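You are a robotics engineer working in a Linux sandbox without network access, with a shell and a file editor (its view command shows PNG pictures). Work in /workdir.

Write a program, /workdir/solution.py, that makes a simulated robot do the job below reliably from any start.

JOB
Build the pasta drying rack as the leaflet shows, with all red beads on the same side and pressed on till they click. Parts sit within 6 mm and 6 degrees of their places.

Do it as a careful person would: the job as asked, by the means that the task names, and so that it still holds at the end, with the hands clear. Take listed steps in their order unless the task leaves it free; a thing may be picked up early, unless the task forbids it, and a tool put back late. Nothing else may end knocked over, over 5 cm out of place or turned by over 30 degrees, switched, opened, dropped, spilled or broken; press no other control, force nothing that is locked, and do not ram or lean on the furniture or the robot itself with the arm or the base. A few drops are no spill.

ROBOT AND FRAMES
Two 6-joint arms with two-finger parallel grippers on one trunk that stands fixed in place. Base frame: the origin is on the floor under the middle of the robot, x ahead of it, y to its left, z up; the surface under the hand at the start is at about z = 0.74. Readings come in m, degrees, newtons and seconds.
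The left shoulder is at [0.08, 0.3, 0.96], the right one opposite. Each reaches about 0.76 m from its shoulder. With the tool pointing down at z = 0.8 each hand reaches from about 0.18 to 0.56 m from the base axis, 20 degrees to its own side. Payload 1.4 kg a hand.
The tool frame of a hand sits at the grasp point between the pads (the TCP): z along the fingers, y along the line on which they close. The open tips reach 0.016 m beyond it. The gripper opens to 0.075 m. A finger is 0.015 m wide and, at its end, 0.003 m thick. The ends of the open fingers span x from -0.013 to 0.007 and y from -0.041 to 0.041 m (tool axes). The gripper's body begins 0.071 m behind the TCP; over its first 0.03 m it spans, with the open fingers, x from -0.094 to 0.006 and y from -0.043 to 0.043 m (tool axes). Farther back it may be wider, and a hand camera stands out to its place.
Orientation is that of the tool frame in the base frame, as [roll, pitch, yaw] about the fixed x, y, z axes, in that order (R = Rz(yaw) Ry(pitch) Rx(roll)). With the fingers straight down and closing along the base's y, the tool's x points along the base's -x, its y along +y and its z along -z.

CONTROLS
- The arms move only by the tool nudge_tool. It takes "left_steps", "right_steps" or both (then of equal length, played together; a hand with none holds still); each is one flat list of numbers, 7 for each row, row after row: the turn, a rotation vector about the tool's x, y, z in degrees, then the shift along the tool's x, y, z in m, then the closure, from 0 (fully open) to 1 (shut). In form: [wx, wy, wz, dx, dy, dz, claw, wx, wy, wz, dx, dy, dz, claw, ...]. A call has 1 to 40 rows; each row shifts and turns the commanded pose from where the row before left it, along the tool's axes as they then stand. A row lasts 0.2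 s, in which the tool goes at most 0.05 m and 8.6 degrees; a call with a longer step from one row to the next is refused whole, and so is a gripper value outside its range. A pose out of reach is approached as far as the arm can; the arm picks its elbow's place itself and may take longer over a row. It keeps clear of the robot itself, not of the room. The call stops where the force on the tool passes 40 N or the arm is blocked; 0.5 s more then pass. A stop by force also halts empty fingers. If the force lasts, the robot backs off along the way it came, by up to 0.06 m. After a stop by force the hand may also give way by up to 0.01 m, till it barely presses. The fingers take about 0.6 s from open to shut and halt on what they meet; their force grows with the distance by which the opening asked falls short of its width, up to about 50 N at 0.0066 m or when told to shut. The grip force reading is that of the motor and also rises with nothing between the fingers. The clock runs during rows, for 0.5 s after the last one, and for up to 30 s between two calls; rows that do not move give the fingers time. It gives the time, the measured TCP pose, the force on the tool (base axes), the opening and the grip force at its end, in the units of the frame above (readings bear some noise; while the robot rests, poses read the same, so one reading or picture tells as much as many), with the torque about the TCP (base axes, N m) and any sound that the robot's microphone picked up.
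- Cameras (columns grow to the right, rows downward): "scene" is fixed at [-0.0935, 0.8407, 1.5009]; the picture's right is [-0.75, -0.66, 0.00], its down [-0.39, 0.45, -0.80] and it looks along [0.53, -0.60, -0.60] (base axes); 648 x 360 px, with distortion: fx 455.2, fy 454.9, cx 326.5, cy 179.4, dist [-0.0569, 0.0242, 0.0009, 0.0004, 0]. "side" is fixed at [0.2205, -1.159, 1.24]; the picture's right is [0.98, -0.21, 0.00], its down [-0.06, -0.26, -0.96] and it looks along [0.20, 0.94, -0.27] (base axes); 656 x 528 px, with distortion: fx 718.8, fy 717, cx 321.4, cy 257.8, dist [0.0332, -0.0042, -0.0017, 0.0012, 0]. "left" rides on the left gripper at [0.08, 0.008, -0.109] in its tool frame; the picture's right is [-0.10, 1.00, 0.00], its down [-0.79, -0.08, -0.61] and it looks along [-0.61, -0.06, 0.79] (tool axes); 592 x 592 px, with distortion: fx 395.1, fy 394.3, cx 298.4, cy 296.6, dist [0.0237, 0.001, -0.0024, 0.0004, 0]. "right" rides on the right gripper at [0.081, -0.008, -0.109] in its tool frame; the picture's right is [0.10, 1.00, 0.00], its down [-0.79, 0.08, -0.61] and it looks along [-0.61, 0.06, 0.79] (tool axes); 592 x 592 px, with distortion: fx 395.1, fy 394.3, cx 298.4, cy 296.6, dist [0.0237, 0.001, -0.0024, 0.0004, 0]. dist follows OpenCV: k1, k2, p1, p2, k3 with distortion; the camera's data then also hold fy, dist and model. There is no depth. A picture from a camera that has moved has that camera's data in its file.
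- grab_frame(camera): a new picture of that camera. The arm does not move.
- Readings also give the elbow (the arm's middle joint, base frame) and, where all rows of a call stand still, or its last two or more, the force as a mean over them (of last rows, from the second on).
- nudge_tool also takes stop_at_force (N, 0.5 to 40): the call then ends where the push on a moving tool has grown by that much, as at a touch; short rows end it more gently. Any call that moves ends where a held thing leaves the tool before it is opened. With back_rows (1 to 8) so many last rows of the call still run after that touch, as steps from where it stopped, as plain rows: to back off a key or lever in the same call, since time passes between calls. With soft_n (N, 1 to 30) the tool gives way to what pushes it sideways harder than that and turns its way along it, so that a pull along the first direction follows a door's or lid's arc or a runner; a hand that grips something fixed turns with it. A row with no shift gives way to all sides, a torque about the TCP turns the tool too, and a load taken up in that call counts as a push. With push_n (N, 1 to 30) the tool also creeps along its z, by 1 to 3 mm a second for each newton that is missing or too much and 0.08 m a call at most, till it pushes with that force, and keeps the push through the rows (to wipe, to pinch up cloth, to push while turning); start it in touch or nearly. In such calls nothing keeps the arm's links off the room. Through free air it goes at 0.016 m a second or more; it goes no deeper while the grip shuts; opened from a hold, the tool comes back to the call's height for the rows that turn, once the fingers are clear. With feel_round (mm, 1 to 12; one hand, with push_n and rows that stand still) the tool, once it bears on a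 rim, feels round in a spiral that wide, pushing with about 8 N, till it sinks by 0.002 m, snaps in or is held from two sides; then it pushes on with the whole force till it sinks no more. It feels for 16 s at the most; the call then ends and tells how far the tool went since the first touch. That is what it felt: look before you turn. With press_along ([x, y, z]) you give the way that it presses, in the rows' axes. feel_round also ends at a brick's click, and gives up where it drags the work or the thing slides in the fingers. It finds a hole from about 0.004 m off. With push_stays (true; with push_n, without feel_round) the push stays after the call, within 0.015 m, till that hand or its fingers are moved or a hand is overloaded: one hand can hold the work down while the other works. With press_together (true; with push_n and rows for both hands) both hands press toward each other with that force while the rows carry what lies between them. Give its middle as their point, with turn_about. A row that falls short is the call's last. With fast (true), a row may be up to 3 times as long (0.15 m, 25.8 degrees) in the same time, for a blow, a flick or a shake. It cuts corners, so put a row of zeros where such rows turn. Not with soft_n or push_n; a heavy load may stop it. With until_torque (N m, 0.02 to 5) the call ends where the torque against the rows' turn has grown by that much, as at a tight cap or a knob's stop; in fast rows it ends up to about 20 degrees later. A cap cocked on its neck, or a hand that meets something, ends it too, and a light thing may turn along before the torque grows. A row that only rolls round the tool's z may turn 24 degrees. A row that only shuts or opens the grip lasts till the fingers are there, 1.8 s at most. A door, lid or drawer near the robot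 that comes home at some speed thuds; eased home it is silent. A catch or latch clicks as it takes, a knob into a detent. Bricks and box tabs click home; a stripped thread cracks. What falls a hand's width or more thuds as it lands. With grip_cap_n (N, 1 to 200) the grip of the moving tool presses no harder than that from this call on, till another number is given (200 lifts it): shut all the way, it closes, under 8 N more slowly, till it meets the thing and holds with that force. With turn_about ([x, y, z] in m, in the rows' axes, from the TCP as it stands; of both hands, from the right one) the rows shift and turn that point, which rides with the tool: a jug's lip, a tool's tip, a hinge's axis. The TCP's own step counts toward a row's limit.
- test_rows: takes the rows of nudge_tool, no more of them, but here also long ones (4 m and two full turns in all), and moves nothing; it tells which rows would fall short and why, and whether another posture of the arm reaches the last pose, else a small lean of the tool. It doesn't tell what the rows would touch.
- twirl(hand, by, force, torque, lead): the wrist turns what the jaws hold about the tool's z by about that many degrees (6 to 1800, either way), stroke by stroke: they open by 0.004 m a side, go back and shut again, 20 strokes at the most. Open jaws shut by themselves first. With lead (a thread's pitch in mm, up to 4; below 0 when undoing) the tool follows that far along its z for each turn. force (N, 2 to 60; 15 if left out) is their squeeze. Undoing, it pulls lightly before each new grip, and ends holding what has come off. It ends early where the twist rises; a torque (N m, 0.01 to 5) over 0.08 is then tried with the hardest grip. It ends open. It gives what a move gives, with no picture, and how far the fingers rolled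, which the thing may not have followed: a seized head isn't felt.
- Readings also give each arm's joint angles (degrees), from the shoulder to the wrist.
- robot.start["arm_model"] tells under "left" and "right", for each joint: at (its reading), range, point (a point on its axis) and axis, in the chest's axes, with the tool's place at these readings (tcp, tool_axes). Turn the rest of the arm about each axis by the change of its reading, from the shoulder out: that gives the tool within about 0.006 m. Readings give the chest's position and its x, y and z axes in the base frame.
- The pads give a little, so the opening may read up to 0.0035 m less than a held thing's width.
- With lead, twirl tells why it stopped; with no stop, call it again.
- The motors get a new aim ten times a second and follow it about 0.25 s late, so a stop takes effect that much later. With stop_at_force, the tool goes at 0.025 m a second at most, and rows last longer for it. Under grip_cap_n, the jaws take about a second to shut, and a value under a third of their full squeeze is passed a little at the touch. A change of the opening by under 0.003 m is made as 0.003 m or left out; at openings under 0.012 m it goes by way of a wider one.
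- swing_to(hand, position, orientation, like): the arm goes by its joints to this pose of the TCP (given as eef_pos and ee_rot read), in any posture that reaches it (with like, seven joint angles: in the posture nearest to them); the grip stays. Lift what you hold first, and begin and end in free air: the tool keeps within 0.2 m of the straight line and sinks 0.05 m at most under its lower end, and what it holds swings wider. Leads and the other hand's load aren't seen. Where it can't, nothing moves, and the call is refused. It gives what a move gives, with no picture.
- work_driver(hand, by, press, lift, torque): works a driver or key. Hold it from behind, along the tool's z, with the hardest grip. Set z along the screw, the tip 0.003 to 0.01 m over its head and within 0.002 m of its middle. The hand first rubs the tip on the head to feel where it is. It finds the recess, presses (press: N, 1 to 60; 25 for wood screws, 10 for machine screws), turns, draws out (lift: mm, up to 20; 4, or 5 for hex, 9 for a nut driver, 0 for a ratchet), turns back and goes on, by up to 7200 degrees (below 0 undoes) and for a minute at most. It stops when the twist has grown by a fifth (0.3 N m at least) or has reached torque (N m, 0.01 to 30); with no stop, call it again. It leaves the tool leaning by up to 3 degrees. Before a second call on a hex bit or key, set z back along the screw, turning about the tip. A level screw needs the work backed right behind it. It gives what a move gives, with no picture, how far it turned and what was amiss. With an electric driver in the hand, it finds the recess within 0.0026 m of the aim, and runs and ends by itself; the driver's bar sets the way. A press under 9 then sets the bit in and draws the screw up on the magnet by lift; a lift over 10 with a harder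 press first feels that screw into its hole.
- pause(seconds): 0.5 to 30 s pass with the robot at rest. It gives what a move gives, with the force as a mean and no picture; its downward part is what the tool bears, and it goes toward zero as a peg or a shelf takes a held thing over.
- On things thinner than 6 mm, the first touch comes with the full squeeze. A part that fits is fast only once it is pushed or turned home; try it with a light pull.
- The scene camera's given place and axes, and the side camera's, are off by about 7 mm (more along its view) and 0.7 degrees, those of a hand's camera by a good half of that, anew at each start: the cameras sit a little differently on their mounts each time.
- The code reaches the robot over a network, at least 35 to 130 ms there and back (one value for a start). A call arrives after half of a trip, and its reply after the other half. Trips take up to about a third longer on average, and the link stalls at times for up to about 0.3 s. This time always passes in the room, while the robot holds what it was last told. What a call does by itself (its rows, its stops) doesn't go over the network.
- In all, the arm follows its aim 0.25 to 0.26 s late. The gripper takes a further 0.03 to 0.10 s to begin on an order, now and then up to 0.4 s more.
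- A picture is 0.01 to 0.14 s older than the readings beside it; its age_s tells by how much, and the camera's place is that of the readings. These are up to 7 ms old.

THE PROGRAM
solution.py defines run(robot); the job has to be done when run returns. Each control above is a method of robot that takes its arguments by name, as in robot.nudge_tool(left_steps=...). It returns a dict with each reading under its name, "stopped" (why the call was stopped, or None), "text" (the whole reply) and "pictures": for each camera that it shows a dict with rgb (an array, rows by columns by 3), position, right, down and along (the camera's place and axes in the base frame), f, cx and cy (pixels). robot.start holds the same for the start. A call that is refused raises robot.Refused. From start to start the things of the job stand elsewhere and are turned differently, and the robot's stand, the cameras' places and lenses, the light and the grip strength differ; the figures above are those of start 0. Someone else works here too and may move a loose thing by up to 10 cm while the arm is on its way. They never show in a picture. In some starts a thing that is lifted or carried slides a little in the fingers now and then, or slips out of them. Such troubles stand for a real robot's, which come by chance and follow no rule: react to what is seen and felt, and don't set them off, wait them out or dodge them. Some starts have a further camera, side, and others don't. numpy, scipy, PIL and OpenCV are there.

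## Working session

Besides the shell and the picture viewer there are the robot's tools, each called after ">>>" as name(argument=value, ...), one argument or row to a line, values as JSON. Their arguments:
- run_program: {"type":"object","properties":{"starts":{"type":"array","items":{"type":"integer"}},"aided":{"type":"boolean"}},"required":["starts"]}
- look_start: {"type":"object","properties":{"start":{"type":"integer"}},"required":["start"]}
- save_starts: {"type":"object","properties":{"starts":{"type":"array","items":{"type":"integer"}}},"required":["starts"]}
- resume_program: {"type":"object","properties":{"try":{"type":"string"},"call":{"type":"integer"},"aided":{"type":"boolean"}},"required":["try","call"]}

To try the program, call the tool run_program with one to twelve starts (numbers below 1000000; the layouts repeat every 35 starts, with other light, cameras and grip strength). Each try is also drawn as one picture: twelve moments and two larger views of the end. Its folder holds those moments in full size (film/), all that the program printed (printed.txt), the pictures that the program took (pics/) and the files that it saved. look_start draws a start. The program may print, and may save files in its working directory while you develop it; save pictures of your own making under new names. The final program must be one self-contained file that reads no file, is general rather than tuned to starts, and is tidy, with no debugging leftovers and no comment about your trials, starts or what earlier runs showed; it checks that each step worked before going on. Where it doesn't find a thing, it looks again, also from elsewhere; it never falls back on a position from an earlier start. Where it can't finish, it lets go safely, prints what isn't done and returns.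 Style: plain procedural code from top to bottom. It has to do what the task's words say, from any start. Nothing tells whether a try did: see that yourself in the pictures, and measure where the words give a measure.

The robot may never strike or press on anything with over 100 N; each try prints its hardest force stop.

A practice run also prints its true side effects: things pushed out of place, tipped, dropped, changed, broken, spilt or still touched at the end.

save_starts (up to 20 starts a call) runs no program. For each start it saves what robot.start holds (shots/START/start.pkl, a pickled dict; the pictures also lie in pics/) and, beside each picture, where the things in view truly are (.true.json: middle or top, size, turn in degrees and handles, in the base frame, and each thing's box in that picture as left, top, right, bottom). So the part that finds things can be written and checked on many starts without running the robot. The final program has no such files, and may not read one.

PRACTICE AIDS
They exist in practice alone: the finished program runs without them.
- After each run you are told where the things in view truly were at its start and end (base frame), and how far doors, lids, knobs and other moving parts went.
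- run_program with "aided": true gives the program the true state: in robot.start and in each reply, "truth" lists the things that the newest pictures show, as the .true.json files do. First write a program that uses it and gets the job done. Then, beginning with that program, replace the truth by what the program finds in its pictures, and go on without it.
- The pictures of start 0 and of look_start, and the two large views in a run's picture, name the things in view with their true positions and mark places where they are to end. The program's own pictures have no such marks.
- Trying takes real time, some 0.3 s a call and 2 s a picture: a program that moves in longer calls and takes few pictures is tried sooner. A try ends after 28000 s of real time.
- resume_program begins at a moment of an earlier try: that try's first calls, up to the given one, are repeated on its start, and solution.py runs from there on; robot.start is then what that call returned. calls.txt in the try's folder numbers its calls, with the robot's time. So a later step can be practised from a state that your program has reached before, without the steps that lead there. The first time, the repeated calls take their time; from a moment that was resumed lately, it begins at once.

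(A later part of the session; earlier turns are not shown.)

```bash
cd /workdir && cat src/f_vision.py src/g_motion.py src/h_travel.py
```

```text
# ---------------------------------------------------------------- fitting shapes to pictures

JITTER = spread(0.3, 0.07)      # errors that all things in one picture share, as a shift of the camera
SWELL = 0.4 * MM                # round things look thinner or thicker by about this much, as the light falls


def take_picture(camera, reply=None):
    rgb = (reply or state['robot'].grab_frame(camera=camera))['pictures'][camera]['rgb']
    return {'camera': camera + ' camera', 'lens': state['lenses'][camera], 'rgb': rgb, 'posture': posture(),
            'tones': np.sqrt(rgb.astype(np.float32) + 10) * 10}


def hues(picture):
    """The picture without its light and shade, for the shiny tray."""
    logs = np.log(picture['rgb'].astype(np.float32) + 10)
    return dict({key: picture[key] for key in ('camera', 'lens', 'rgb', 'posture')},
                tones=cv2.GaussianBlur(logs - logs.mean(2, keepdims=True), (0, 0), 0.8) * 150)


def project(lens, points):
    depth = np.maximum(points[..., 2], 1e-3)
    x, y = (points[..., 0] / depth).clip(-1.5, 1.5), (points[..., 1] / depth).clip(-1.5, 1.5)
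    k1, k2, p1, p2, k3 = lens['dist']
    r = x * x + y * y
    gain = 1 + r * (k1 + r * (k2 + r * k3))
    return np.stack([lens['f'] * (x * gain + 2 * p1 * x * y + p2 * (r + 2 * x * x)) + lens['cx'],
                     lens['fy'] * (y * gain + p1 * (r + 2 * y * y) + 2 * p2 * x * y) + lens['cy']], -1)


def in_picture(lens, pixels):
    return ((pixels > 4) & (pixels < np.array(lens['size']) - 5)).all(-1)


def hand_screens(T, width):
    fingers = [(T @ shift(0, side * width / 2, 0), part) for side in (-1, 1) for part in FINGERS[side]]
    return fingers + [(T, part) for part in HAND_BODY]


def robot_screens(hands=HANDS):
    """The parts of the robot that can hide things: solids with their poses, and balls."""
    placed = [entry for hand in hands for entry in hand_screens(where(hand), arms[hand]['width'])]
    placed += [(np.eye(4), part) for part in ROOM[1:]]
    balls = [link_balls(links(hand, true_joints(hand))) for hand in hands]
    return placed, np.vstack([np.zeros((0, 4))] + balls)


def screens_of(names):
    return [(where(name), part) for name in names for part in solids(frames[name]['shape'])]


def behind_balls(points, eye, balls):
    rays, centres = points - eye, balls[:, :3] - eye
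    share = (rays @ centres.T / (rays * rays).sum(1)[:, None]).clip(0, 1)
    return length(share[..., None] * rays[:, None] - centres) < balls[:, 3]


def hidden(points, eye, placed, balls=np.zeros((0, 4))):
    out = behind_balls(points, eye, balls).any(1)
    if not placed:
        return out
    bounds = np.array([np.r_[apply(T, part['middle']), length(part['half'])] for T, part in placed])
    for (T, part), near in zip(placed, behind_balls(points, eye, bounds).T):
        near &= ~out
        if near.any():
            normals = part['planes'][:, :3] @ T[:3, :3].T
            height = (points[near] - T[:3, 3]) @ normals.T + part['planes'][:, 3] + 3e-4
            rise = (eye - points[near]) @ normals.T
            share = -height / np.where(abs(rise) < 1e-9, 1e-9, rise)
            out[near] = np.where(rise < 0, share, 0).max(1).clip(0) < np.where(rise >= 0, share, 1).min(1).clip(None, 1)
    return out


def edge_points(shape, T, lens, gap=4):
    """Points on the outline and creases of a shape at T in the camera, and the edges' directions there."""
    edges, eye = np.vstack([part['edges'] for part in shape]), inverse(T)[:3, 3]
    first, second = (((eye - edges[:, :3]) * edges[:, i:i + 3]).sum(1) > 0 for i in (6, 9))
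    edges = edges[(first != second) | (first & (edges[:, 12] > 0))]
    if not len(edges):
        return np.zeros((0, 3)), np.zeros((0, 3))
    along, ray = edges[:, 3:6] - edges[:, :3], (edges[:, :3] + edges[:, 3:6]) / 2 - eye
    ends = np.cumsum(np.r_[0, length(np.cross(along, ray)) / (ray * ray).sum(1) * lens['f']])
    marks = np.interp(np.arange(0.1, ends[-1], max(gap, ends[-1] / 700)), ends, np.arange(len(ends)))
    index = marks.astype(int)
    return edges[index, :3] + (marks - index)[:, None] * along[index], unit(along[index])


def edge_pixels(lens, T, points, directions):
    """Pixels of edge points, the edges' normals there, and how the pixels move with the thing's twist and swell."""
    pixels = project(lens, apply(T, points))
    slopes = np.stack([(project(lens, apply(T, points + step * 1e-5)) - pixels) / 1e-5 for step in np.eye(3)], -1)
    tangents = unit(np.einsum('nak,nk->na', slopes, directions))
    swelling = slopes @ unit(points * [0, 1, 1])[..., None]
    return pixels, tangents[:, ::-1] * [-1, 1], np.concatenate([slopes, np.cross(points[:, None], slopes), swelling], 2)


def swell_of(name):
    return SWELL * frames[name]['shape'][0]['round']


def visible_edges(picture, poses, rest, balls):
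    """For things at poses in the camera: their edge points that nothing hides."""
    camera, out = where(picture['camera']), {}
    placed = rest + [(camera @ T, part) for name, T in poses.items() for part in solids(frames[name]['shape'])]
    for name, T in poses.items():
        points, directions = edge_points(frames[name]['shape'], T, picture['lens'])
        seen = in_picture(picture['lens'], project(picture['lens'], apply(T, points)))
        seen[seen] = ~hidden(apply(camera @ T, points[seen]), camera[:3, 3], placed, balls)
        if name in RODS:        # the edge of a rod does not show against another rod
            others = screens_of(rod for rod in RODS if rod != name and rod in things())
            seen[seen] = ~hidden(apply(camera, apply(T, points[seen]) * 3), camera[:3, 3], others)
        if seen.sum() >= 8:
            out[name] = points[seen], directions[seen]
    return out


def nearest_edges(picture, pixels, normals, reach):
    """How far along each normal the likeliest edge lies, and how strong it is."""
    if 'sharp' not in picture:
        picture['sharp'] = cv2.GaussianBlur(picture['tones'], (0, 0), 0.7)
    steps, profile = np.arange(-reach - 1, reach + 1.01, 0.5), 0
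    for aside in (-1.5, 0, 1.5):
        at = ((pixels + aside * normals[:, ::-1] * [-1, 1])[:, None] + steps[:, None] * normals[:, None]).astype(np.float32)
        profile = profile + cv2.remap(picture['sharp'], at, None, cv2.INTER_LINEAR, borderMode=cv2.BORDER_REPLICATE) / 3
    slope = length(profile[:, 2:] - profile[:, :-2])
    before, here, after, steps = slope[:, :-2], slope[:, 1:-1], slope[:, 2:], steps[2:-2]
    score = np.where((here >= before) & (here > after) & (here > 2), np.sqrt(here) * np.exp(-(steps / reach) ** 2), 0)
    best = np.arange(len(pixels)), score.argmax(1)
    a, b, c = before[best], here[best], after[best]
    return steps[best[1]] + 0.25 * (a - c) / np.minimum(a - 2 * b + c, -1e-6), np.where(score[best] > 0, b, 0)


def edge_maps(picture, blur):
    """At half size, for eight directions of the normal: how much of an edge there is near each pixel."""
    if blur not in picture:
        if blur == 0:
            soft = cv2.GaussianBlur(picture['tones'], (0, 0), 1.2)
            x, y = (cv2.Sobel(soft, cv2.CV_32F, i, 1 - i, scale=0.125) for i in (1, 0))
            xx, xy, yy = (cv2.resize(cv2.transform(v, np.ones((1, 3))), None, fx=0.5, fy=0.5, interpolation=cv2.INTER_AREA)
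                          for v in (x * x, x * y, y * y))
            across = [np.sqrt(abs(xx * math.cos(a) ** 2 + xy * math.sin(2 * a) + yy * math.sin(a) ** 2))
                      for a in np.arange(8) * math.pi / 8]
            picture[0] = np.array([across[i] - across[i - 4] - 0.3 for i in range(8)]).clip(0, 3) / 3
        else:
            picture[blur] = np.array([cv2.GaussianBlur(layer, (0, 0), blur / 2) for layer in edge_maps(picture, 0)])
    return picture[blur]


def rough_fit(picture, pixels, normals, slopes, within):
    """Searches the unknowns (each of deviation 1) for the place where most edges agree, coarse to fine."""
    telling = length(np.einsum('na,nam->nm', normals, slopes)).clip(0.3, 10)
    keep = state['random'].choice(len(pixels), 260, p=telling / telling.sum())
    pixels, normals, slopes = pixels[keep], normals[keep], slopes[keep]
    sizes, axes = np.linalg.eigh(np.einsum('nam,nak->mk', slopes, slopes) / len(pixels))
    sizes, slopes = np.sqrt(sizes.clip(1e-6)), (slopes @ axes).astype(np.float32)
    layer = np.round(np.arctan2(normals[:, 1], normals[:, 0]) * 8 / math.pi).astype(int) % 8
    best, searched = np.zeros((1, len(sizes))), np.zeros(len(sizes), bool)
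    for blur in (6, 3, 3, 1.5, 1.5):
        if blur < min(sizes.max(), within):
            wanted = sizes > blur / 2
            reach = np.where(searched, np.minimum(1, blur * 1.2 / sizes), np.minimum(1.3, within / sizes)) * wanted
            tries = np.repeat(best, (1500 if searched.any() else 4000) // len(best), 0)
            tries = np.vstack([best, tries + state['random'].normal(size=tries.shape) * reach]).astype(np.float32)
            maps = edge_maps(picture, blur)
            x, y = (((pixels[:, i] + 0.5 + tries @ slopes[:, i].T) / 2).astype(int).clip(0, maps.shape[2 - i] - 1) for i in (0, 1))
            score = maps[layer, y, x].mean(1) * (1 - 0.006 * (tries ** 2).sum(1))
            best, searched = tries[np.argsort(-score)[:20]], searched | wanted
    return axes @ best[0]


def fit(picture, names, within=100):
    """Fits things to a picture within what the belief allows. Tells the share of each one's edges that
    are found, and gives the step of the unknowns and the loss of covariance that the fit stands for."""
    names = [name for name in names if not frames[name]['lost']]
    if not names:
        return {}, None, None
    links_to = [relative(name, picture['camera']) for name in names]
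    H = np.vstack([np.eye(7, 6) @ J for _, J in links_to])
    jitter = np.vstack([np.eye(7, 6) @ adjoint(inverse(T)) for T, _ in links_to]) * JITTER
    swells = np.outer([swell_of(name) for name in names], np.eye(7)[6]).ravel()
    sizes, axes = np.linalg.eigh(H @ state['cov'] @ H.T + jitter @ jitter.T + np.diag(swells ** 2))
    sizes = np.sqrt(sizes.clip(1e-12))
    moves = dict(zip(names, (axes * sizes).reshape(len(names), 7, -1)))
    robot, balls = robot_screens()
    rest = robot + screens_of(name for name in things() if name not in names)
    found = np.zeros(len(sizes))
    for reach in (0, 5, 3, 2, 1.5, 1.5):
        poses = {name: T @ from_twist(moves[name][:6] @ found) for name, (T, _) in zip(names, links_to)}
        if reach in (0, 5, 2):
            edges = visible_edges(picture, poses, rest, balls)
        if not edges:
            return {}, None, None
        parts = [edge_pixels(picture['lens'], poses[name], *edges[name]) for name in edges]
        pixels = np.vstack([part[0] + part[2][..., 6] * (moves[name][6] @ found) for part, name in zip(parts, edges)])
        normals = np.vstack([part[1] for part in parts])
        slopes = np.vstack([part[2] @ moves[name] for part, name in zip(parts, edges)])
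        owner = np.repeat(np.arange(len(parts)), [len(part[0]) for part in parts])
        if reach == 0:
            found = rough_fit(picture, pixels, normals, slopes, within)
            continue
        offset, strength = nearest_edges(picture, pixels, normals, reach)
        slopes, step = np.einsum('na,nam->nm', normals, slopes), np.zeros(len(found))
        trust = (np.minimum(strength, 8) / 8) ** 2 / (0.6 ** 2 * np.maximum(1, np.bincount(owner) / 20))[owner]
        for width in (reach / 2, reach / 3, reach / 4, reach / 4):
            weight = trust / (1 + ((offset - slopes @ step) / width) ** 2)
            information = slopes.T @ (slopes * weight[:, None]) + np.eye(len(found))
            step = np.linalg.solve(information, slopes.T @ (weight * offset) - found)
        found = found + step
    agrees = (abs(offset - slopes @ step) < 0.7) & (strength > 0)
    shares = {name: (agrees[owner == i].mean(), (owner == i).sum()) for i, name in enumerate(edges)}
    gain = state['cov'] @ H.T @ (axes / sizes)
    return shares, gain @ found, gain @ (np.eye(len(found)) - np.linalg.inv(information)) @ gain.T


def overall(shares):
    return sum(share * count for share, count in shares.values()) / (sum(count for _, count in shares.values()) + 5)


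def observe(picture, names, least=0.5, within=100):
    """Takes what a picture shows of these things into the belief. Gives the shares of the first fit."""
    shares, step, loss = fit(picture, names, within)
    good = [name for name, (share, _) in shares.items() if share >= least]
    if overall(shares) < least - 0.1:
        return {name: (0, count) for name, (_, count) in shares.items()}
    if good and len(good) < len(shares):
        shares.update(observe(picture, good, least, within))
    elif good:
        correct(step)
        state['cov'] = state['cov'] - loss
    return shares


# ---------------------------------------------------------------- moving against the joints' friction

KICK = np.array([2.4, 2.0, 1.7, 1.35, 1.5, 1.45])           # pulse that just moves a joint, in lags
KICK_GAIN = np.array([0.25, 0.55, 0.42, 0.35, 0.33, 0.36])  # step for each degree of pulse beyond that
KICK_NOISE = np.array([0.12, 0.3, 0.15, 0.1, 0.07, 0.05])
LARGEST_KICK = 0.7


def friction(hand, q):
    """The command that leaves the joints free of strain at q, and by how much they trail a moving one."""
    own, load = torques(hand, q)
    lag = np.array([0.33, 0.33, 0.3, 0.75, 0.8, 0.7]) + np.array([0.108] * 3 + [0.2] * 3) * abs(own + load)
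    return q - load / STIFFNESS - [0, 0.12, 0.12, 0, 0, 0] + arms[hand]['trim'], lag


def send(commands, fast=False):
    """Plays lists of commanded joint angles, one list for each hand that is to move."""
    swept = {hand: arms[hand].pop('swept', 0) for hand in commands}
    for first in range(0, max(map(len, commands.values())), 40):
        steps = {}
        for hand, path in commands.items():
            arm, rows = arms[hand], []
            arm['swept'] = swept[hand]
            for q in path[first:first + 40]:
                step = twist_of(inverse(arm['command']) @ tool_at(hand, q, True))
                step /= max(1, max(length(step[:3]) / 0.049, length(step[3:]) / 0.148) / (3 if fast else 1))
                turn, move = (step[3:] / DEG).round(2), step[:3].round(4)
                arm['command'] = arm['command'] @ from_twist(np.r_[move, turn * DEG])
                rows += turn.tolist() + move.tolist() + [float(arm['closure'])]
            steps[hand + '_steps'] = rows
        take_readings(state['robot'].nudge_tool(fast=fast, **steps))
        state['heard'] += ''.join(line for line in state['reply']['text'].splitlines() if line.startswith('heard'))
        if state['reply']['stopped']:
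            reason = state['reply']['stopped']
            for hand in commands:
                reset_command(hand)
            raise Failed('the arm was stopped: ' + reason)


def reset_command(hand):
    """Sets the commanded pose to the present one."""
    reply = state['reply']
    arms[hand]['command'] = read_pose(reply, hand)
    try:
        take_readings(state['robot'].swing_to(hand=hand, position=list(reply[hand + '_eef_pos']),
                                              orientation=list(reply[hand + '_ee_rot'])))
    except state['robot'].Refused:
        pass


def leading(hand, path):
    """The commands for a list of true joint angles, each ahead by the joint's lag and backlash."""
    arm, commands, last, lead = arms[hand], [], true_joints(hand), np.zeros(6)
    slack = arm['slack']
    for q in path:
        lead = np.clip(lead + (q - last) / 0.1, -1, 1)
        slack = np.clip(slack - BACKLASH * (q - last) / 0.1, -BACKLASH, BACKLASH)
        rest, lag = friction(hand, q - joint_errors(hand, q - joint_errors(hand, q)) + arm['slack'] - slack)
        commands.append(rest + lead * lag)
        last = q
    arm['swept'] = np.ptp([true_joints(hand)] + path, axis=0) > 0.6
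    return commands + commands[-1:] * 2


def glide(hand, path):
    send({hand: leading(hand, path)})


def in_steps(hand, corners, metres=0.035, degrees=5.0):
    """Joint angles along straight lines between the corners, in steps that begin and end gently."""
    path = []
    for a, b in zip(corners, corners[1:]):
        reach = abs(b - a) @ [0.5, 0.45, 0.35, 0.2, 0.15, 0.05] * DEG
        count = int(max(reach / metres, length(b - a) / degrees)) + 2
        even = np.arange(1, count + 1) / count
        path += [a + (b - a) * share for share in even - np.sin(2 * np.pi * even) / 20]
    return path


def straight(hand, start, goal, metres):
    """Joint angles along a straight line of the tool, and their least room to the limits."""
    step = twist_of(inverse(start) @ goal)
    count = int(max(length(step[:3]), length(step[3:]) * 0.25) / metres) + 1
    found = [joints_for(hand, start @ from_twist(step * (i + 1) / count)) for i in range(count)]
    return [q for q, _ in found], min(room for _, room in found)


def slide(hand, goal, metres=0.01):
    """Moves the tool on a straight line, by so much in each row."""
    path, room = straight(hand, where(hand), goal, metres)
    if room < 0.5:
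        raise NoWay('a place is out of reach')
    glide(hand, path)


def best_joint_steps(effect, miss):
    """The joint steps that leave the least miss, allowing for how unsure each joint's step is."""
    noise, best = length(effect.T), (np.inf, None)
    for used in itertools.product((False, True), repeat=6):
        used, steps = np.array(used), np.zeros(6)
        if used.any():
            part = effect[:, used]
            steps[used] = np.linalg.solve(part.T @ part + np.diag((0.05 * noise[used]) ** 2 + 0.05), part.T @ miss)
            unsure = np.hypot(KICK_NOISE, np.minimum(0.3 * abs(steps), 0.15)) * noise * used
            rest = abs(effect @ steps - miss)
            cost = np.sum(rest ** 2 + 100 * (rest - 0.7).clip(0) ** 2) + np.sum(unsure ** 2)
            if cost < best[0]:
                best = cost, steps
    return best[1]


def kick(hand, steps):
    """Moves joints by small steps: a short pulse for the finest, a held command for the others."""
    arm = arms[hand]
    before = arm['q']
    rest, lag = friction(hand, before)
    pulsed = (steps != 0) & (abs(steps) < LARGEST_KICK)
    way = (steps > 0).astype(int), np.arange(6)
    held = np.where(pulsed, rest, rest + steps + np.sign(steps) * lag)
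    peak = np.where(pulsed, rest + np.sign(steps) * (KICK * lag + arm['extra'][way]) + steps / KICK_GAIN, held)
    send({hand: [held, peak, held]}, fast=True)
    short = (steps - (arm['q'] - before)) * (steps != 0)
    arm['trim'] = np.clip(arm['trim'] + short * np.where(pulsed, 0.1 / KICK_GAIN, 0.4), -lag, lag)
    arm['extra'][way] = np.clip(arm['extra'][way] + 0.25 * short * np.sign(steps) * pulsed / KICK_GAIN, -0.5 * lag, 0.8 * lag)


def settle(hand, goal, tolerance, point=np.eye(4), tries=12, blend=np.eye(6)):
    """Brings a frame fixed on the tool to a goal, within a tolerance on the blended miss in that frame's axes."""
    weights = blend / tolerance[:, None]
    for left in range(tries, -1, -1):
        chain = links(hand, true_joints(hand))
        back = inverse(chain[6] @ point)
        miss = weights @ twist_of(back @ goal)
        if abs(miss).max() < 1 or not left:
            return abs(miss).max() < 1
        kick(hand, best_joint_steps(weights @ adjoint(back) @ screws(chain) * DEG, miss))


def set_fingers(hand, width):
    """Opens or shuts the fingers to a width, with the arm at rest."""
    arms[hand]['closure'] = float(np.clip(1 - width / 0.075, 0, 1))
    send({hand: [friction(hand, arms[hand]['q'])[0]] * 5})


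# ---------------------------------------------------------------- finding ways and viewpoints

LEVERS = np.array([0.55, 0.55, 0.45, 0.3, 0.25, 0.15]) * DEG
PARK = {'left': np.array([50, -25, 110, 70, 0, 0.0]), 'right': np.array([-50, -25, 110, 70, 0, 0.0])}


def find_way(hand, start, goal, room_at, margin):
    """Corners of a way in joint space that keeps a margin, less near its ends. None if there is none."""
    ends = [(q, room_at(q) - 0.002) for q in (start, goal)]

    def free_until(a, b):
        total, gone = length((b - a) * LEVERS) + 1e-9, 0.0
        while True:
            q = a + (b - a) * min(1, gone / total)
            spare = room_at(q) - min([margin] + [room + 0.2 * length((q - end) * LEVERS) for end, room in ends])
            if spare < 0 or gone >= total:
                return 1.0 if spare >= 0 else max(0, gone - 0.03) / total
            gone += max(0.008, spare * 0.8)

    random, trees, way = state['random'], [[[start]], [[goal]]], [start, goal]
    for attempt in range(500 if free_until(start, goal) < 1 else 0):
        aim, size = start if random.random() < 0.5 else goal, random.choice([6, 15, 30])
        if random.random() < 0.5:
            aim = joints_for(hand, shift(*(random.normal(size=3) + [-0.5, 0, 0.3]) * size * 0.004) @ tool_at(hand, aim))[0]
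        else:
            aim = aim + random.normal(size=6) * size
        aim, reached = aim.clip(LIMITS[0] + [50, 20, 20, 5, 5, 5], LIMITS[1] - [50, 20, 15, 5, 5, 5]), []
        for tree in trees[::1 if attempt % 2 else -1]:
            branch = min(tree, key=lambda nodes: length((nodes[-1] - aim) * LEVERS))
            share = free_until(branch[-1], aim)
            aim = branch[-1] + (aim - branch[-1]) * share
            tree.append(branch + [aim])
            reached.append(share)
        way = trees[0][-1] + trees[1][-1][-2::-1] if reached[1] == 1 else None
        if way:
            break
    for _ in range(40 if way and len(way) > 2 else 0):
        i, j = sorted(random.choice(len(way) - 1, 2, replace=False)) if len(way) > 2 else (0, 0)
        a, b = (way[k] + (way[k + 1] - way[k]) * random.choice([0, random.random(), 1]) for k in (i, j))
        if j > i and free_until(a, b) == 1:
            way = way[:i + 1] + [a, b] + way[j + 1:]
            way = [q for k, q in enumerate(way) if k == 0 or length(q - way[k - 1]) > 0.01]
    return way


def travel(hand, goal, margin=0.03):
    """Takes the arm to these true joint angles through free air."""
    tool, around = tool_balls(hand), obstacles(hand)
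    arms[hand]['trim'] = np.zeros(6)
    for room in (margin, margin * 0.6, margin * 0.3):
        way = find_way(hand, true_joints(hand), goal, lambda q: clearance(arm_balls(hand, q, tool), around), room)
        if way:
            return glide(hand, in_steps(hand, way))
    raise NoWay('there is no free way for the %s arm' % hand)
```

```bash
cd /workdir && cat src/i_finding.py src/j_looking.py
```

```text
# ---------------------------------------------------------------- finding things by their colours
# A pattern is a list of groups of points (mm) that should have a colour, or should not. Its first
# point is the one that is put on pixels of that colour.

COLOURS = {'table': (0, 0, 0.05, 0.07), 'dark': (0.35, -0.22, 0.15, 0.15), 'light': (0.03, -0.19, 0.12, 0.1),
           'red': (0.8, 0.07, 0.27, 0.16), 'pale': (-0.08, 0.19, 0.1, 0.11)}   # against the table's, and deviations
LEAN = rot_y(29.5)


def grid(xs, ys, zs):
    return list(itertools.product(xs, ys, zs))


def ring(half_x, half_y, z):
    return (grid(np.linspace(-0.8, 0.8, 5) * half_x, (-half_y, half_y), [z])
            + grid((-half_x, half_x), np.linspace(-0.8, 0.8, 4) * half_y, [z]))


BEAD_PLACES = (27, -27, 81, -81, 135, -135)
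PATTERNS = {
    'foot': [('dark', True, [(0, 0, 18)] + ring(127, 67, 18)), ('dark', True, grid((-60, -20, 20, 60), (-35, 0, 35), [18])),
             ('dark', False, ring(155, 92, 12))],
    'cradle': [('light', True, grid((0, -55, 55), (20, -20, 60, -60, 100, -100), [23])),
               ('dark', True, grid((-80, -30, 30, 80), (-80, -40, 0, 40, 80), [16])),
               ('light', True, grid([-127], [y + side for y in HOLES for side in (-7, 7)], [27]) + grid([112], HOLES, [23])),
               ('dark', False, ring(115, 140, 10))],
    'holder': [('dark', True, grid((32, -32), [0], range(50, 200, 20))),
               ('dark', True, grid((32, -32), (-110, -80, -40, 40, 80, 110), [215])),
               ('light', True, ring(52, 50, 12) + grid((32, -32), (-20, 20), [24])), ('dark', False, ring(80, 80, 0))],
    'strip': [('red', True, grid(BEAD_PLACES, [0], [17])), ('red', False, grid(range(-162, 163, 54), (-10, 10), [10]))],
    'tray': [('pale', True, [(0, 0, 10)] + ring(66, 43, 10)), ('table', True, ring(95, 72, 10))],
    'upright': [('dark', True, grid(range(190, 0, -30), [0], [12])), ('dark', True, grid([215], range(-110, 111, 44), [12])),
                ('dark', False, grid((20, 70, 120, 170), (-35, 35), [8]) + grid((180, 250), (-100, -60, 60, 100), [8]))],
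    'leaflet': [('pale', True, apply(LEAN, grid([0], (0, -200, -140, -70, 70, 140, 200), (8, 292))
                                     + grid([0], (-202, 202), (50, 100, 150, 200, 250)))),
                ('pale', False, apply(LEAN, grid([0], (-180, -90, 0, 90, 180), (-15, 315))
                                      + grid([0], (-225, 225), (150, 200, 250))))]}


def colour_maps(picture):
    """For each colour: how well each pixel agrees with it, or -1 where it is hidden."""
    logs = np.log(cv2.blur(picture['rgb'], (3, 3)).astype(np.float32) + 10)
    chroma, table = logs[..., ::2] - logs[..., 1:2], np.array([0.15, -0.23])
    some = chroma[::4, ::4].reshape(-1, 2)
    for width in (0.06, 0.04, 0.03, 0.02):
        weight = np.exp(-(length(some - table) / width) ** 2 / 2) + 1e-9
        table = np.clip(weight @ some / weight.sum(), [0.07, -0.33], [0.25, -0.15])
    lens, camera = picture['lens'], where(picture['camera'])
    x, y = np.meshgrid(*(np.arange(4, size, 8.0) for size in lens['size']))
    rays = np.stack([(x - lens['cx']) / lens['f'], (y - lens['cy']) / lens['fy'], 1 + 0 * x], -1).reshape(-1, 3) @ camera[:3, :3].T
    ends = camera[:3, 3] + rays * ((TABLE + 0.06 - camera[2, 3]) / np.minimum(rays[:, 2:], -0.2))
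    mask = hidden(ends, camera[:3, 3], *robot_screens()).reshape(x.shape)
    mask = cv2.resize(mask.astype(np.uint8), lens['size'], interpolation=cv2.INTER_NEAREST)
    mask[[0, -1]] = mask[:, [0, -1]] = 1
    return {name: np.where(mask, -1, np.exp(-length((chroma - table - colour[:2]) / colour[2:]) ** 4 / 4)).astype(np.float32)
            for name, colour in COLOURS.items()}


def best_match(picture, pattern):
    """The score and the pose on the table at which a pattern agrees best with a picture."""
    if 'colours' not in picture:
        picture['colours'] = colour_maps(picture)
    back, lens, random = inverse(where(picture['camera'])), picture['lens'], state['random']
    anchor = np.array(pattern[0][2][0]) * MM

    def values(tries, colour, points):
        cos, sin = np.cos(tries[:, 2:] * DEG), np.sin(tries[:, 2:] * DEG)
        x, y, z = (np.array(points) * MM - anchor).T
        places = np.stack([tries[:, :1] + cos * x - sin * y, tries[:, 1:2] + sin * x + cos * y, TABLE + anchor[2] + z + 0 * cos], -1)
        pixels = (project(lens, apply(back, places)) + 0.5).astype(int).clip(0, np.array(lens['size']) - 1)
        return picture['colours'][colour][pixels[..., 1], pixels[..., 0]]

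    def scores(tries, stride):
        out = 1
        for colour, wanted, points in pattern:
            value = values(tries, colour, points[::stride if len(points) > 8 else 1])
            out = out * np.where(value < 0, 0.3 if wanted else 0.7, value if wanted else 1 - value).mean(1)
        return out

    tries = np.array(grid(np.arange(0.05, 1.0, 0.005), np.arange(-0.8, 0.85, 0.005), [0]))
    tries = tries[values(tries, pattern[0][0], pattern[0][2][:1])[:, 0] > 0.5]
    known = hidden(tries + [0, 0, TABLE + anchor[2]], inverse(back)[:3, 3], screens_of(things()))
    tries = random.permutation(tries[~known])[:1200]
    if not len(tries):
        return 0, np.eye(4)
    tries = (tries[:, None] + np.arange(0, 360, 12)[:, None] * [0, 0, 1]).reshape(-1, 3)
    tries[:, 2] += random.uniform(-6, 6, len(tries))
    score = scores(tries, 3)
    for keep, step in ((150, 8), (60, 5), (30, 3), (10, 1.5)):
        tries = np.repeat(tries[np.argsort(-score)[:keep]], 2400 // keep, 0)
        tries[1:] += random.normal(size=(len(tries) - 1, 3)) * step * [MM, MM, 0.6]
        score = scores(tries, 1)
    return score.max(), on_table(*tries[score.argmax()]) @ shift(-anchor[0], -anchor[1], 0)


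RODS, BEADS = (['%s %d' % (kind, i) for i in range(6)] for kind in ('rod', 'bead'))
UPRIGHTS = ['upright 0', 'upright 1']


def put_on_table(name, T, mm, degrees, shape=None):
    put(name, None, on_table(*T[:2, 3], heading(T)), spread([mm, mm, 0.5], [0.05, 0.05, degrees]), shape)
    set_play(name, spread([3, 3, 0], [0, 0, 1.5]))


def put_found(kind, T):
    """Sets a thing on the table with all that lies in it."""
    shape = {'foot': FOOT, 'cradle': CRADLE, 'holder': HOLDER, 'strip': STRIP, 'tray': TRAY, 'leaflet': None}[kind]
    if kind == 'strip' and T[1, 0] > 0:
        T = T @ rot_z(180)      # the beads' bores face right
    put_on_table(kind if shape else 'stand', T, 60, 10, shape)
    if kind == 'cradle':
        for name, y in zip(RODS, HOLES):
            put(name, kind, shift(-127 * MM, y * MM, 23 * MM), spread([2, 0.6, 1], [0, 0.15, 0.25]), ROD)
    if kind == 'holder':
        for name, x in zip(UPRIGHTS, (-32, 32)):
            put(name, kind, shift(x * MM, 0, 12 * MM), spread([1, 1, 0.5], [2, 2, 2]), UPRIGHT)
    if kind == 'strip':
        for name, x in zip(BEADS, sorted(BEAD_PLACES)):
            put(name, kind, shift(x * MM, 0, 17 * MM), spread([2, 0.7, 0.4], [0, 0.5, 2]), BEAD)
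    if kind == 'leaflet':
        put(kind, 'stand', LEAN, spread(2, 1), LEAFLET)


def fitted():
    return [name for name in things() if name not in ('strip', 'tray')]


def in_view(picture, names):
    """How many edge points of these things a picture should show."""
    set_posture(picture['posture'])
    back, (robot, balls) = inverse(where(picture['camera'])), robot_screens()
    rest = robot + screens_of(name for name in things() if name not in names)
    return sum(len(points) for points, _ in visible_edges(picture, {name: back @ where(name) for name in names}, rest, balls).values())


def stands_free(name):
    """Whether a thing keeps out of the other things."""
    balls = moved_balls(where(name), shape_balls(frames[name]['shape'][:1]))
    return clearance(balls, obstacles('left', family(name), False)) > -0.008


def borne_out(name, first, pictures, within):
    """Fits a thing with all on it to one picture, then to those that show it best. Tells the share of edges found."""
    names, shares = [part for part in family(name) if part in things() and part != 'strip'], {}
    for i in range(5):
        picture = pictures[0] if i else first
        set_posture(picture['posture'])
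        seen = observe(hues(picture) if name == 'tray' else picture, names, 0.5, 100 if i else within)
        shares.update({(i, part): share for part, share in seen.items()})
        if overall(shares) < 0.45:
            break
        rest = [(in_view(other, names), other) for other in pictures if other is not picture]
        pictures = [other for count, other in sorted(rest, key=lambda entry: -entry[0]) if count > 40]
        if not pictures:
            break
    return overall(shares) * (1 if i else 0.85)


def best_guess(name, guesses, place, pictures, within):
    """Tries guesses (weight, picture, pose) of where a thing is, and keeps the best. Tells whether one held."""
    before, now = snapshot(), posture()
    best = 0.55, before
    for weight, first, T in guesses:
        if best[0] < 0.72:
            restore(before)
            place(T)
            merit = weight * borne_out(name, first, pictures, within)
            if merit > best[0] and stands_free(name):
                best = merit, snapshot()
    restore(best[1])
    set_posture(now)
    log('guess', name, round(best[0], 2), where(name)[:3, 3].round(3) if name in frames else '')
    return best[1] is not before


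def colour_guesses(pattern, pictures):
    before, matches = snapshot(), []
    for picture in pictures:
        set_posture(picture['posture'])
        matches.append(best_match(picture, pattern) + (picture,))
    restore(before)
    matches.sort(key=lambda match: -match[0])
    return [(min(1, score / 0.5) ** 0.3, picture, T) for score, T, picture in matches[:4] if score > 0.3]


def find(kind, pictures):
    """Looks for a thing by its colours, and tells whether its edges bear the find out."""
    return best_guess(kind, colour_guesses(PATTERNS[kind], pictures), lambda T: put_found(kind, T), pictures, 6)


def find_near(name, pictures):
    """Looks for a thing with all that is on it around the place where it was."""
    offsets = sorted((offset for offset in grid(*[np.linspace(-0.09, 0.09, 5)] * 2, [0]) if length(offset) < 0.12), key=length)
    guesses = [(1, picture, shift(*offset) @ where(name)) for offset in offsets for picture in pictures[-3:]]
    return best_guess(name, guesses, lambda T: put_on_table(name, T, 25, 8), pictures, 100)


# ---------------------------------------------------------------- looking

KINDS = ('foot', 'cradle', 'leaflet', 'holder', 'strip', 'tray')
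LOOKOUTS = {'right': [[7, -22, 103, 79, 17, 23], [-24, -5, 102, 43, 39, -85], [8, 1, 90, 69, 39, -96],
                      [-10, -25, 108, 72, 33, 5], [11, -1, 98, 69, 49, 67], [-15, -5, 100, 70, 15, -60]],
            'left': [[21, -25, 110, 77, -32, 31], [-24, -24, 103, 70, 8, -57], [-12, -18, 103, 73, 14, -55],
                     [22, -14, 102, 70, -13, 63], [29, -4, 111, 68, -57, -95], [24, -4, 90, 73, 2, 60]]}


def points_of(name, shares):
    return sum(shares[part][1] for part in family(name) if part in shares)


def share_of(name, fits):
    """The share of the edges of a thing, and of all on it, that the fits to some pictures have found."""
    weights = np.array([1 - 20 / (points_of(name, shares) + 20) for shares in fits])
    found = [overall({part: shares[part] for part in family(name) if part in shares}) for shares in fits]
    return weights @ found / max(sum(weights), 0.1)


def follow(pictures, names, watched, witnesses):
    """Takes in pictures. A watched thing that fits badly is sought farther off, and is believed to be there
    unless the pictures that witnesses() gives speak against it. Tells which things are not seen."""
    def witnessed(name, belief):
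        restore(belief)
        return share_of(name, [fit(picture, names)[0] for picture in witnesses()])

    for name in watched:
        loosen(name, 0.05)
    tie_rods()
    before, loosened = snapshot(), []
    first = [observe(picture, names) for picture in pictures]
    fits, belief = first, snapshot()
    watched = [name for name in watched if sum(points_of(name, shares) for shares in first) >= 20]
    for name, times in itertools.product(watched, (1, 4)):
        if share_of(name, fits) < 0.66:
            restore(before)
            for entry in loosened + [(name, times)]:
                loosen(*entry)
            tie_rods()
            trial = [observe(pictures[i], names) for i in np.argsort([-points_of(name, shares) for shares in first])]
            if share_of(name, trial) > max(0.5, share_of(name, fits) + 0.13 + 0.02 * times):
                moved = snapshot()
                log('  wide', name, times, *np.round([share_of(name, fits), share_of(name, trial), witnessed(name, belief), witnessed(name, moved)], 2))
                if witnessed(name, moved) > witnessed(name, belief) - 0.1:
                    fits, belief, loosened = trial, moved, loosened + [(name, times)]
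    restore(belief)
    return [name for name in watched if share_of(name, fits) < 0.42]


def look(cameras, names, widely=True):
    """Takes pictures of these things, with what they stand on and what stands there too. Tells which are not seen."""
    pictures, others = list(map(take_picture, cameras)), []

    def witnesses():
        others[:] = others or [take_picture(camera) for camera in state['lenses'] if camera not in cameras]
        return others

    watched = list(dict.fromkeys(part for name in names for part in lineage(name)))
    unseen = follow(pictures, [name for name in fitted() if lineage(name)[0] in watched],
                    [name for name in watched if name != 'tray' and widely], witnesses)
    if 'tray' in watched:
        unseen += follow(list(map(hues, pictures)), ['tray'], ['tray'], lambda: map(hues, witnesses()))
    return unseen


def leave_start(hand):
    """Takes a hand out from among the things, the way that leaves it the most room."""
    start, around, balls = where(hand), obstacles(hand, other=False), hand_balls(0.075)

    def merit(goal):
        path, room = straight(hand, start, goal, 0.01)
        return np.mean([min(0.04, clearance(arm_balls(hand, q, balls), around)) for q in path]) - (room < 3)

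    ways = unit(state['random'].normal(size=(150, 3)) + [-0.7, 0, 0.3])
    slide(hand, max((shift(*way * 0.07) @ start for way in sorted(ways, key=lambda way: way[0])), key=merit))


def survey():
    """Finds all things from postures high above the table, and with them the errors of arms and cameras."""
    pictures = [take_picture(camera, state['robot'].start) for camera in state['lenses'] if camera not in HANDS]
    for hand, wanted in (('right', KINDS[:4]), ('left', KINDS), ('right', KINDS)):
        if hand == 'left':
            leave_start(hand)
        elif wanted == KINDS and all(kind in frames for kind in KINDS):
            break
        arms[hand]['closure'] = 1.0
        for count, q in enumerate(LOOKOUTS[hand], 1):
            travel(hand, np.array(q, float), 0.04)
            pictures.append(take_picture(hand))
            if hand == 'left':
                observe(pictures[-1], fitted())
            for kind in KINDS if count >= 3 else ():
                if kind not in frames:
                    find(kind, pictures)
            if count >= 3 and all(kind in frames for kind in wanted):
                break
        travel(hand, PARK[hand], 0.04)
    missing = [kind for kind in KINDS if kind not in frames]
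    if missing:
        raise Failed('not found: ' + ', '.join(missing))


def view_rows(hand, q, names):
    """What a look from these joint angles would tell, as rows of measurements of deviation 1."""
    now, lens = arms[hand]['q'], state['lenses'][hand]
    arms[hand]['q'] = q - joint_errors(hand, q)
    picture, (robot, balls) = {'camera': hand + ' camera', 'lens': lens}, robot_screens()
    links_to = {name: relative(name, hand + ' camera') for name in names}
    edges = visible_edges(picture, {name: T for name, (T, _) in links_to.items()},
                          robot + screens_of(name for name in things() if name not in names), balls)
    arms[hand]['q'] = now
    rows = [np.zeros((1, len(state['cov'])))]
    for name, (points, directions) in edges.items():
        _, normals, slopes = edge_pixels(lens, links_to[name][0], points, directions)
        slopes = np.einsum('na,nam->nm', normals, slopes) / (0.6 * max(1, len(points) / 20) ** 0.5)
        slopes = np.vstack([np.eye(7)[0], np.c_[slopes[:, 6] * swell_of(name), slopes[:, :6]]])
        rows.append(np.linalg.qr(slopes, 'r')[1:, 1:] @ links_to[name][1])
    return np.vstack(rows)


def doubt_left(H, rows):
    shared = H @ state['cov'] @ rows.T
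    return np.trace(H @ state['cov'] @ H.T - shared @ np.linalg.solve(rows @ state['cov'] @ rows.T + np.eye(len(rows)), shared.T))


def take_view(hand, name, other=None, point=np.eye(4), tolerance=spread(1, 1), keep_clear=(), anew=False):
    """Takes a hand's camera to where it tells best how a frame on one thing lies, or lies to another thing: after they
    have moved, or anew, to add to the last look. The other hand must stay free to go through the poses in keep_clear."""
    random, second, names = state['random'], OTHER[hand], [name, other] if other else [name]
    target, around, tool = (where(name) @ point)[:3, 3], obstacles(hand), tool_balls(hand)
    for T in keep_clear:
        around['arm'] = np.vstack([around['arm'], moved_balls(T, tool_balls(second))[::-2],
                                   link_balls(links(second, joints_for(second, T)[0]))[::2]])
    views, now = [], true_joints(hand)
    for _ in range(5000):
        way = unit(random.normal(size=3) + unit(target - SHOULDER[hand][:3, 3]) + [0, 0, -0.5])
        side = unit(np.cross(way, random.normal(size=3)))
        eye = pose(np.c_[np.cross(side, way), side, way], target - way * random.uniform(0.15, 0.35))
        q, room = joints_for(hand, eye @ rot_y(17) @ rot_x(random.uniform(-15, 15)) @ shift(-0.08, 0, 0.109))
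        if room > 5 and clearance(arm_balls(hand, q, tool), around) > 0.035:
            views.append(q)
        if len(views) == 90:
            break
    views += [now] * int(clearance(arm_balls(hand, now, tool), around) > 0.025)
    saved, times = snapshot(), 0.1 if anew else 1
    loosen(name, times)
    if other:
        loosen(frames[other]['parent'] or other, times)
    for arm in arms.values():
        passing = np.arange(6, 12) + arm['place'].start
        state['cov'][passing, passing] += (PASSING * times) ** 2
    H = adjoint(inverse(point)) @ relative(name, other)[1] / tolerance[:, None]
    known = view_rows(second, true_joints(second), [] if anew else names) / 2
    sights = np.array([unit(target - (tool_at(hand, q) @ frames[hand + ' camera']['pose'])[:3, 3]) for q in views + [now]])
    costs = [doubt_left(H, np.vstack([known, view_rows(hand, q, names)])) * (1 + length((q - now) * LEVERS))
             * (4 if anew and sight @ sights[-1] > 0.9 else 1) for q, sight in zip(views, sights)]
    restore(saved)
    for index in np.argsort(costs)[:3]:
        try:
            return None if views[index] is now else travel(hand, views[index])
        except NoWay:
            pass
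    raise Failed('the %s camera has no view of the %s' % (hand, name))
```

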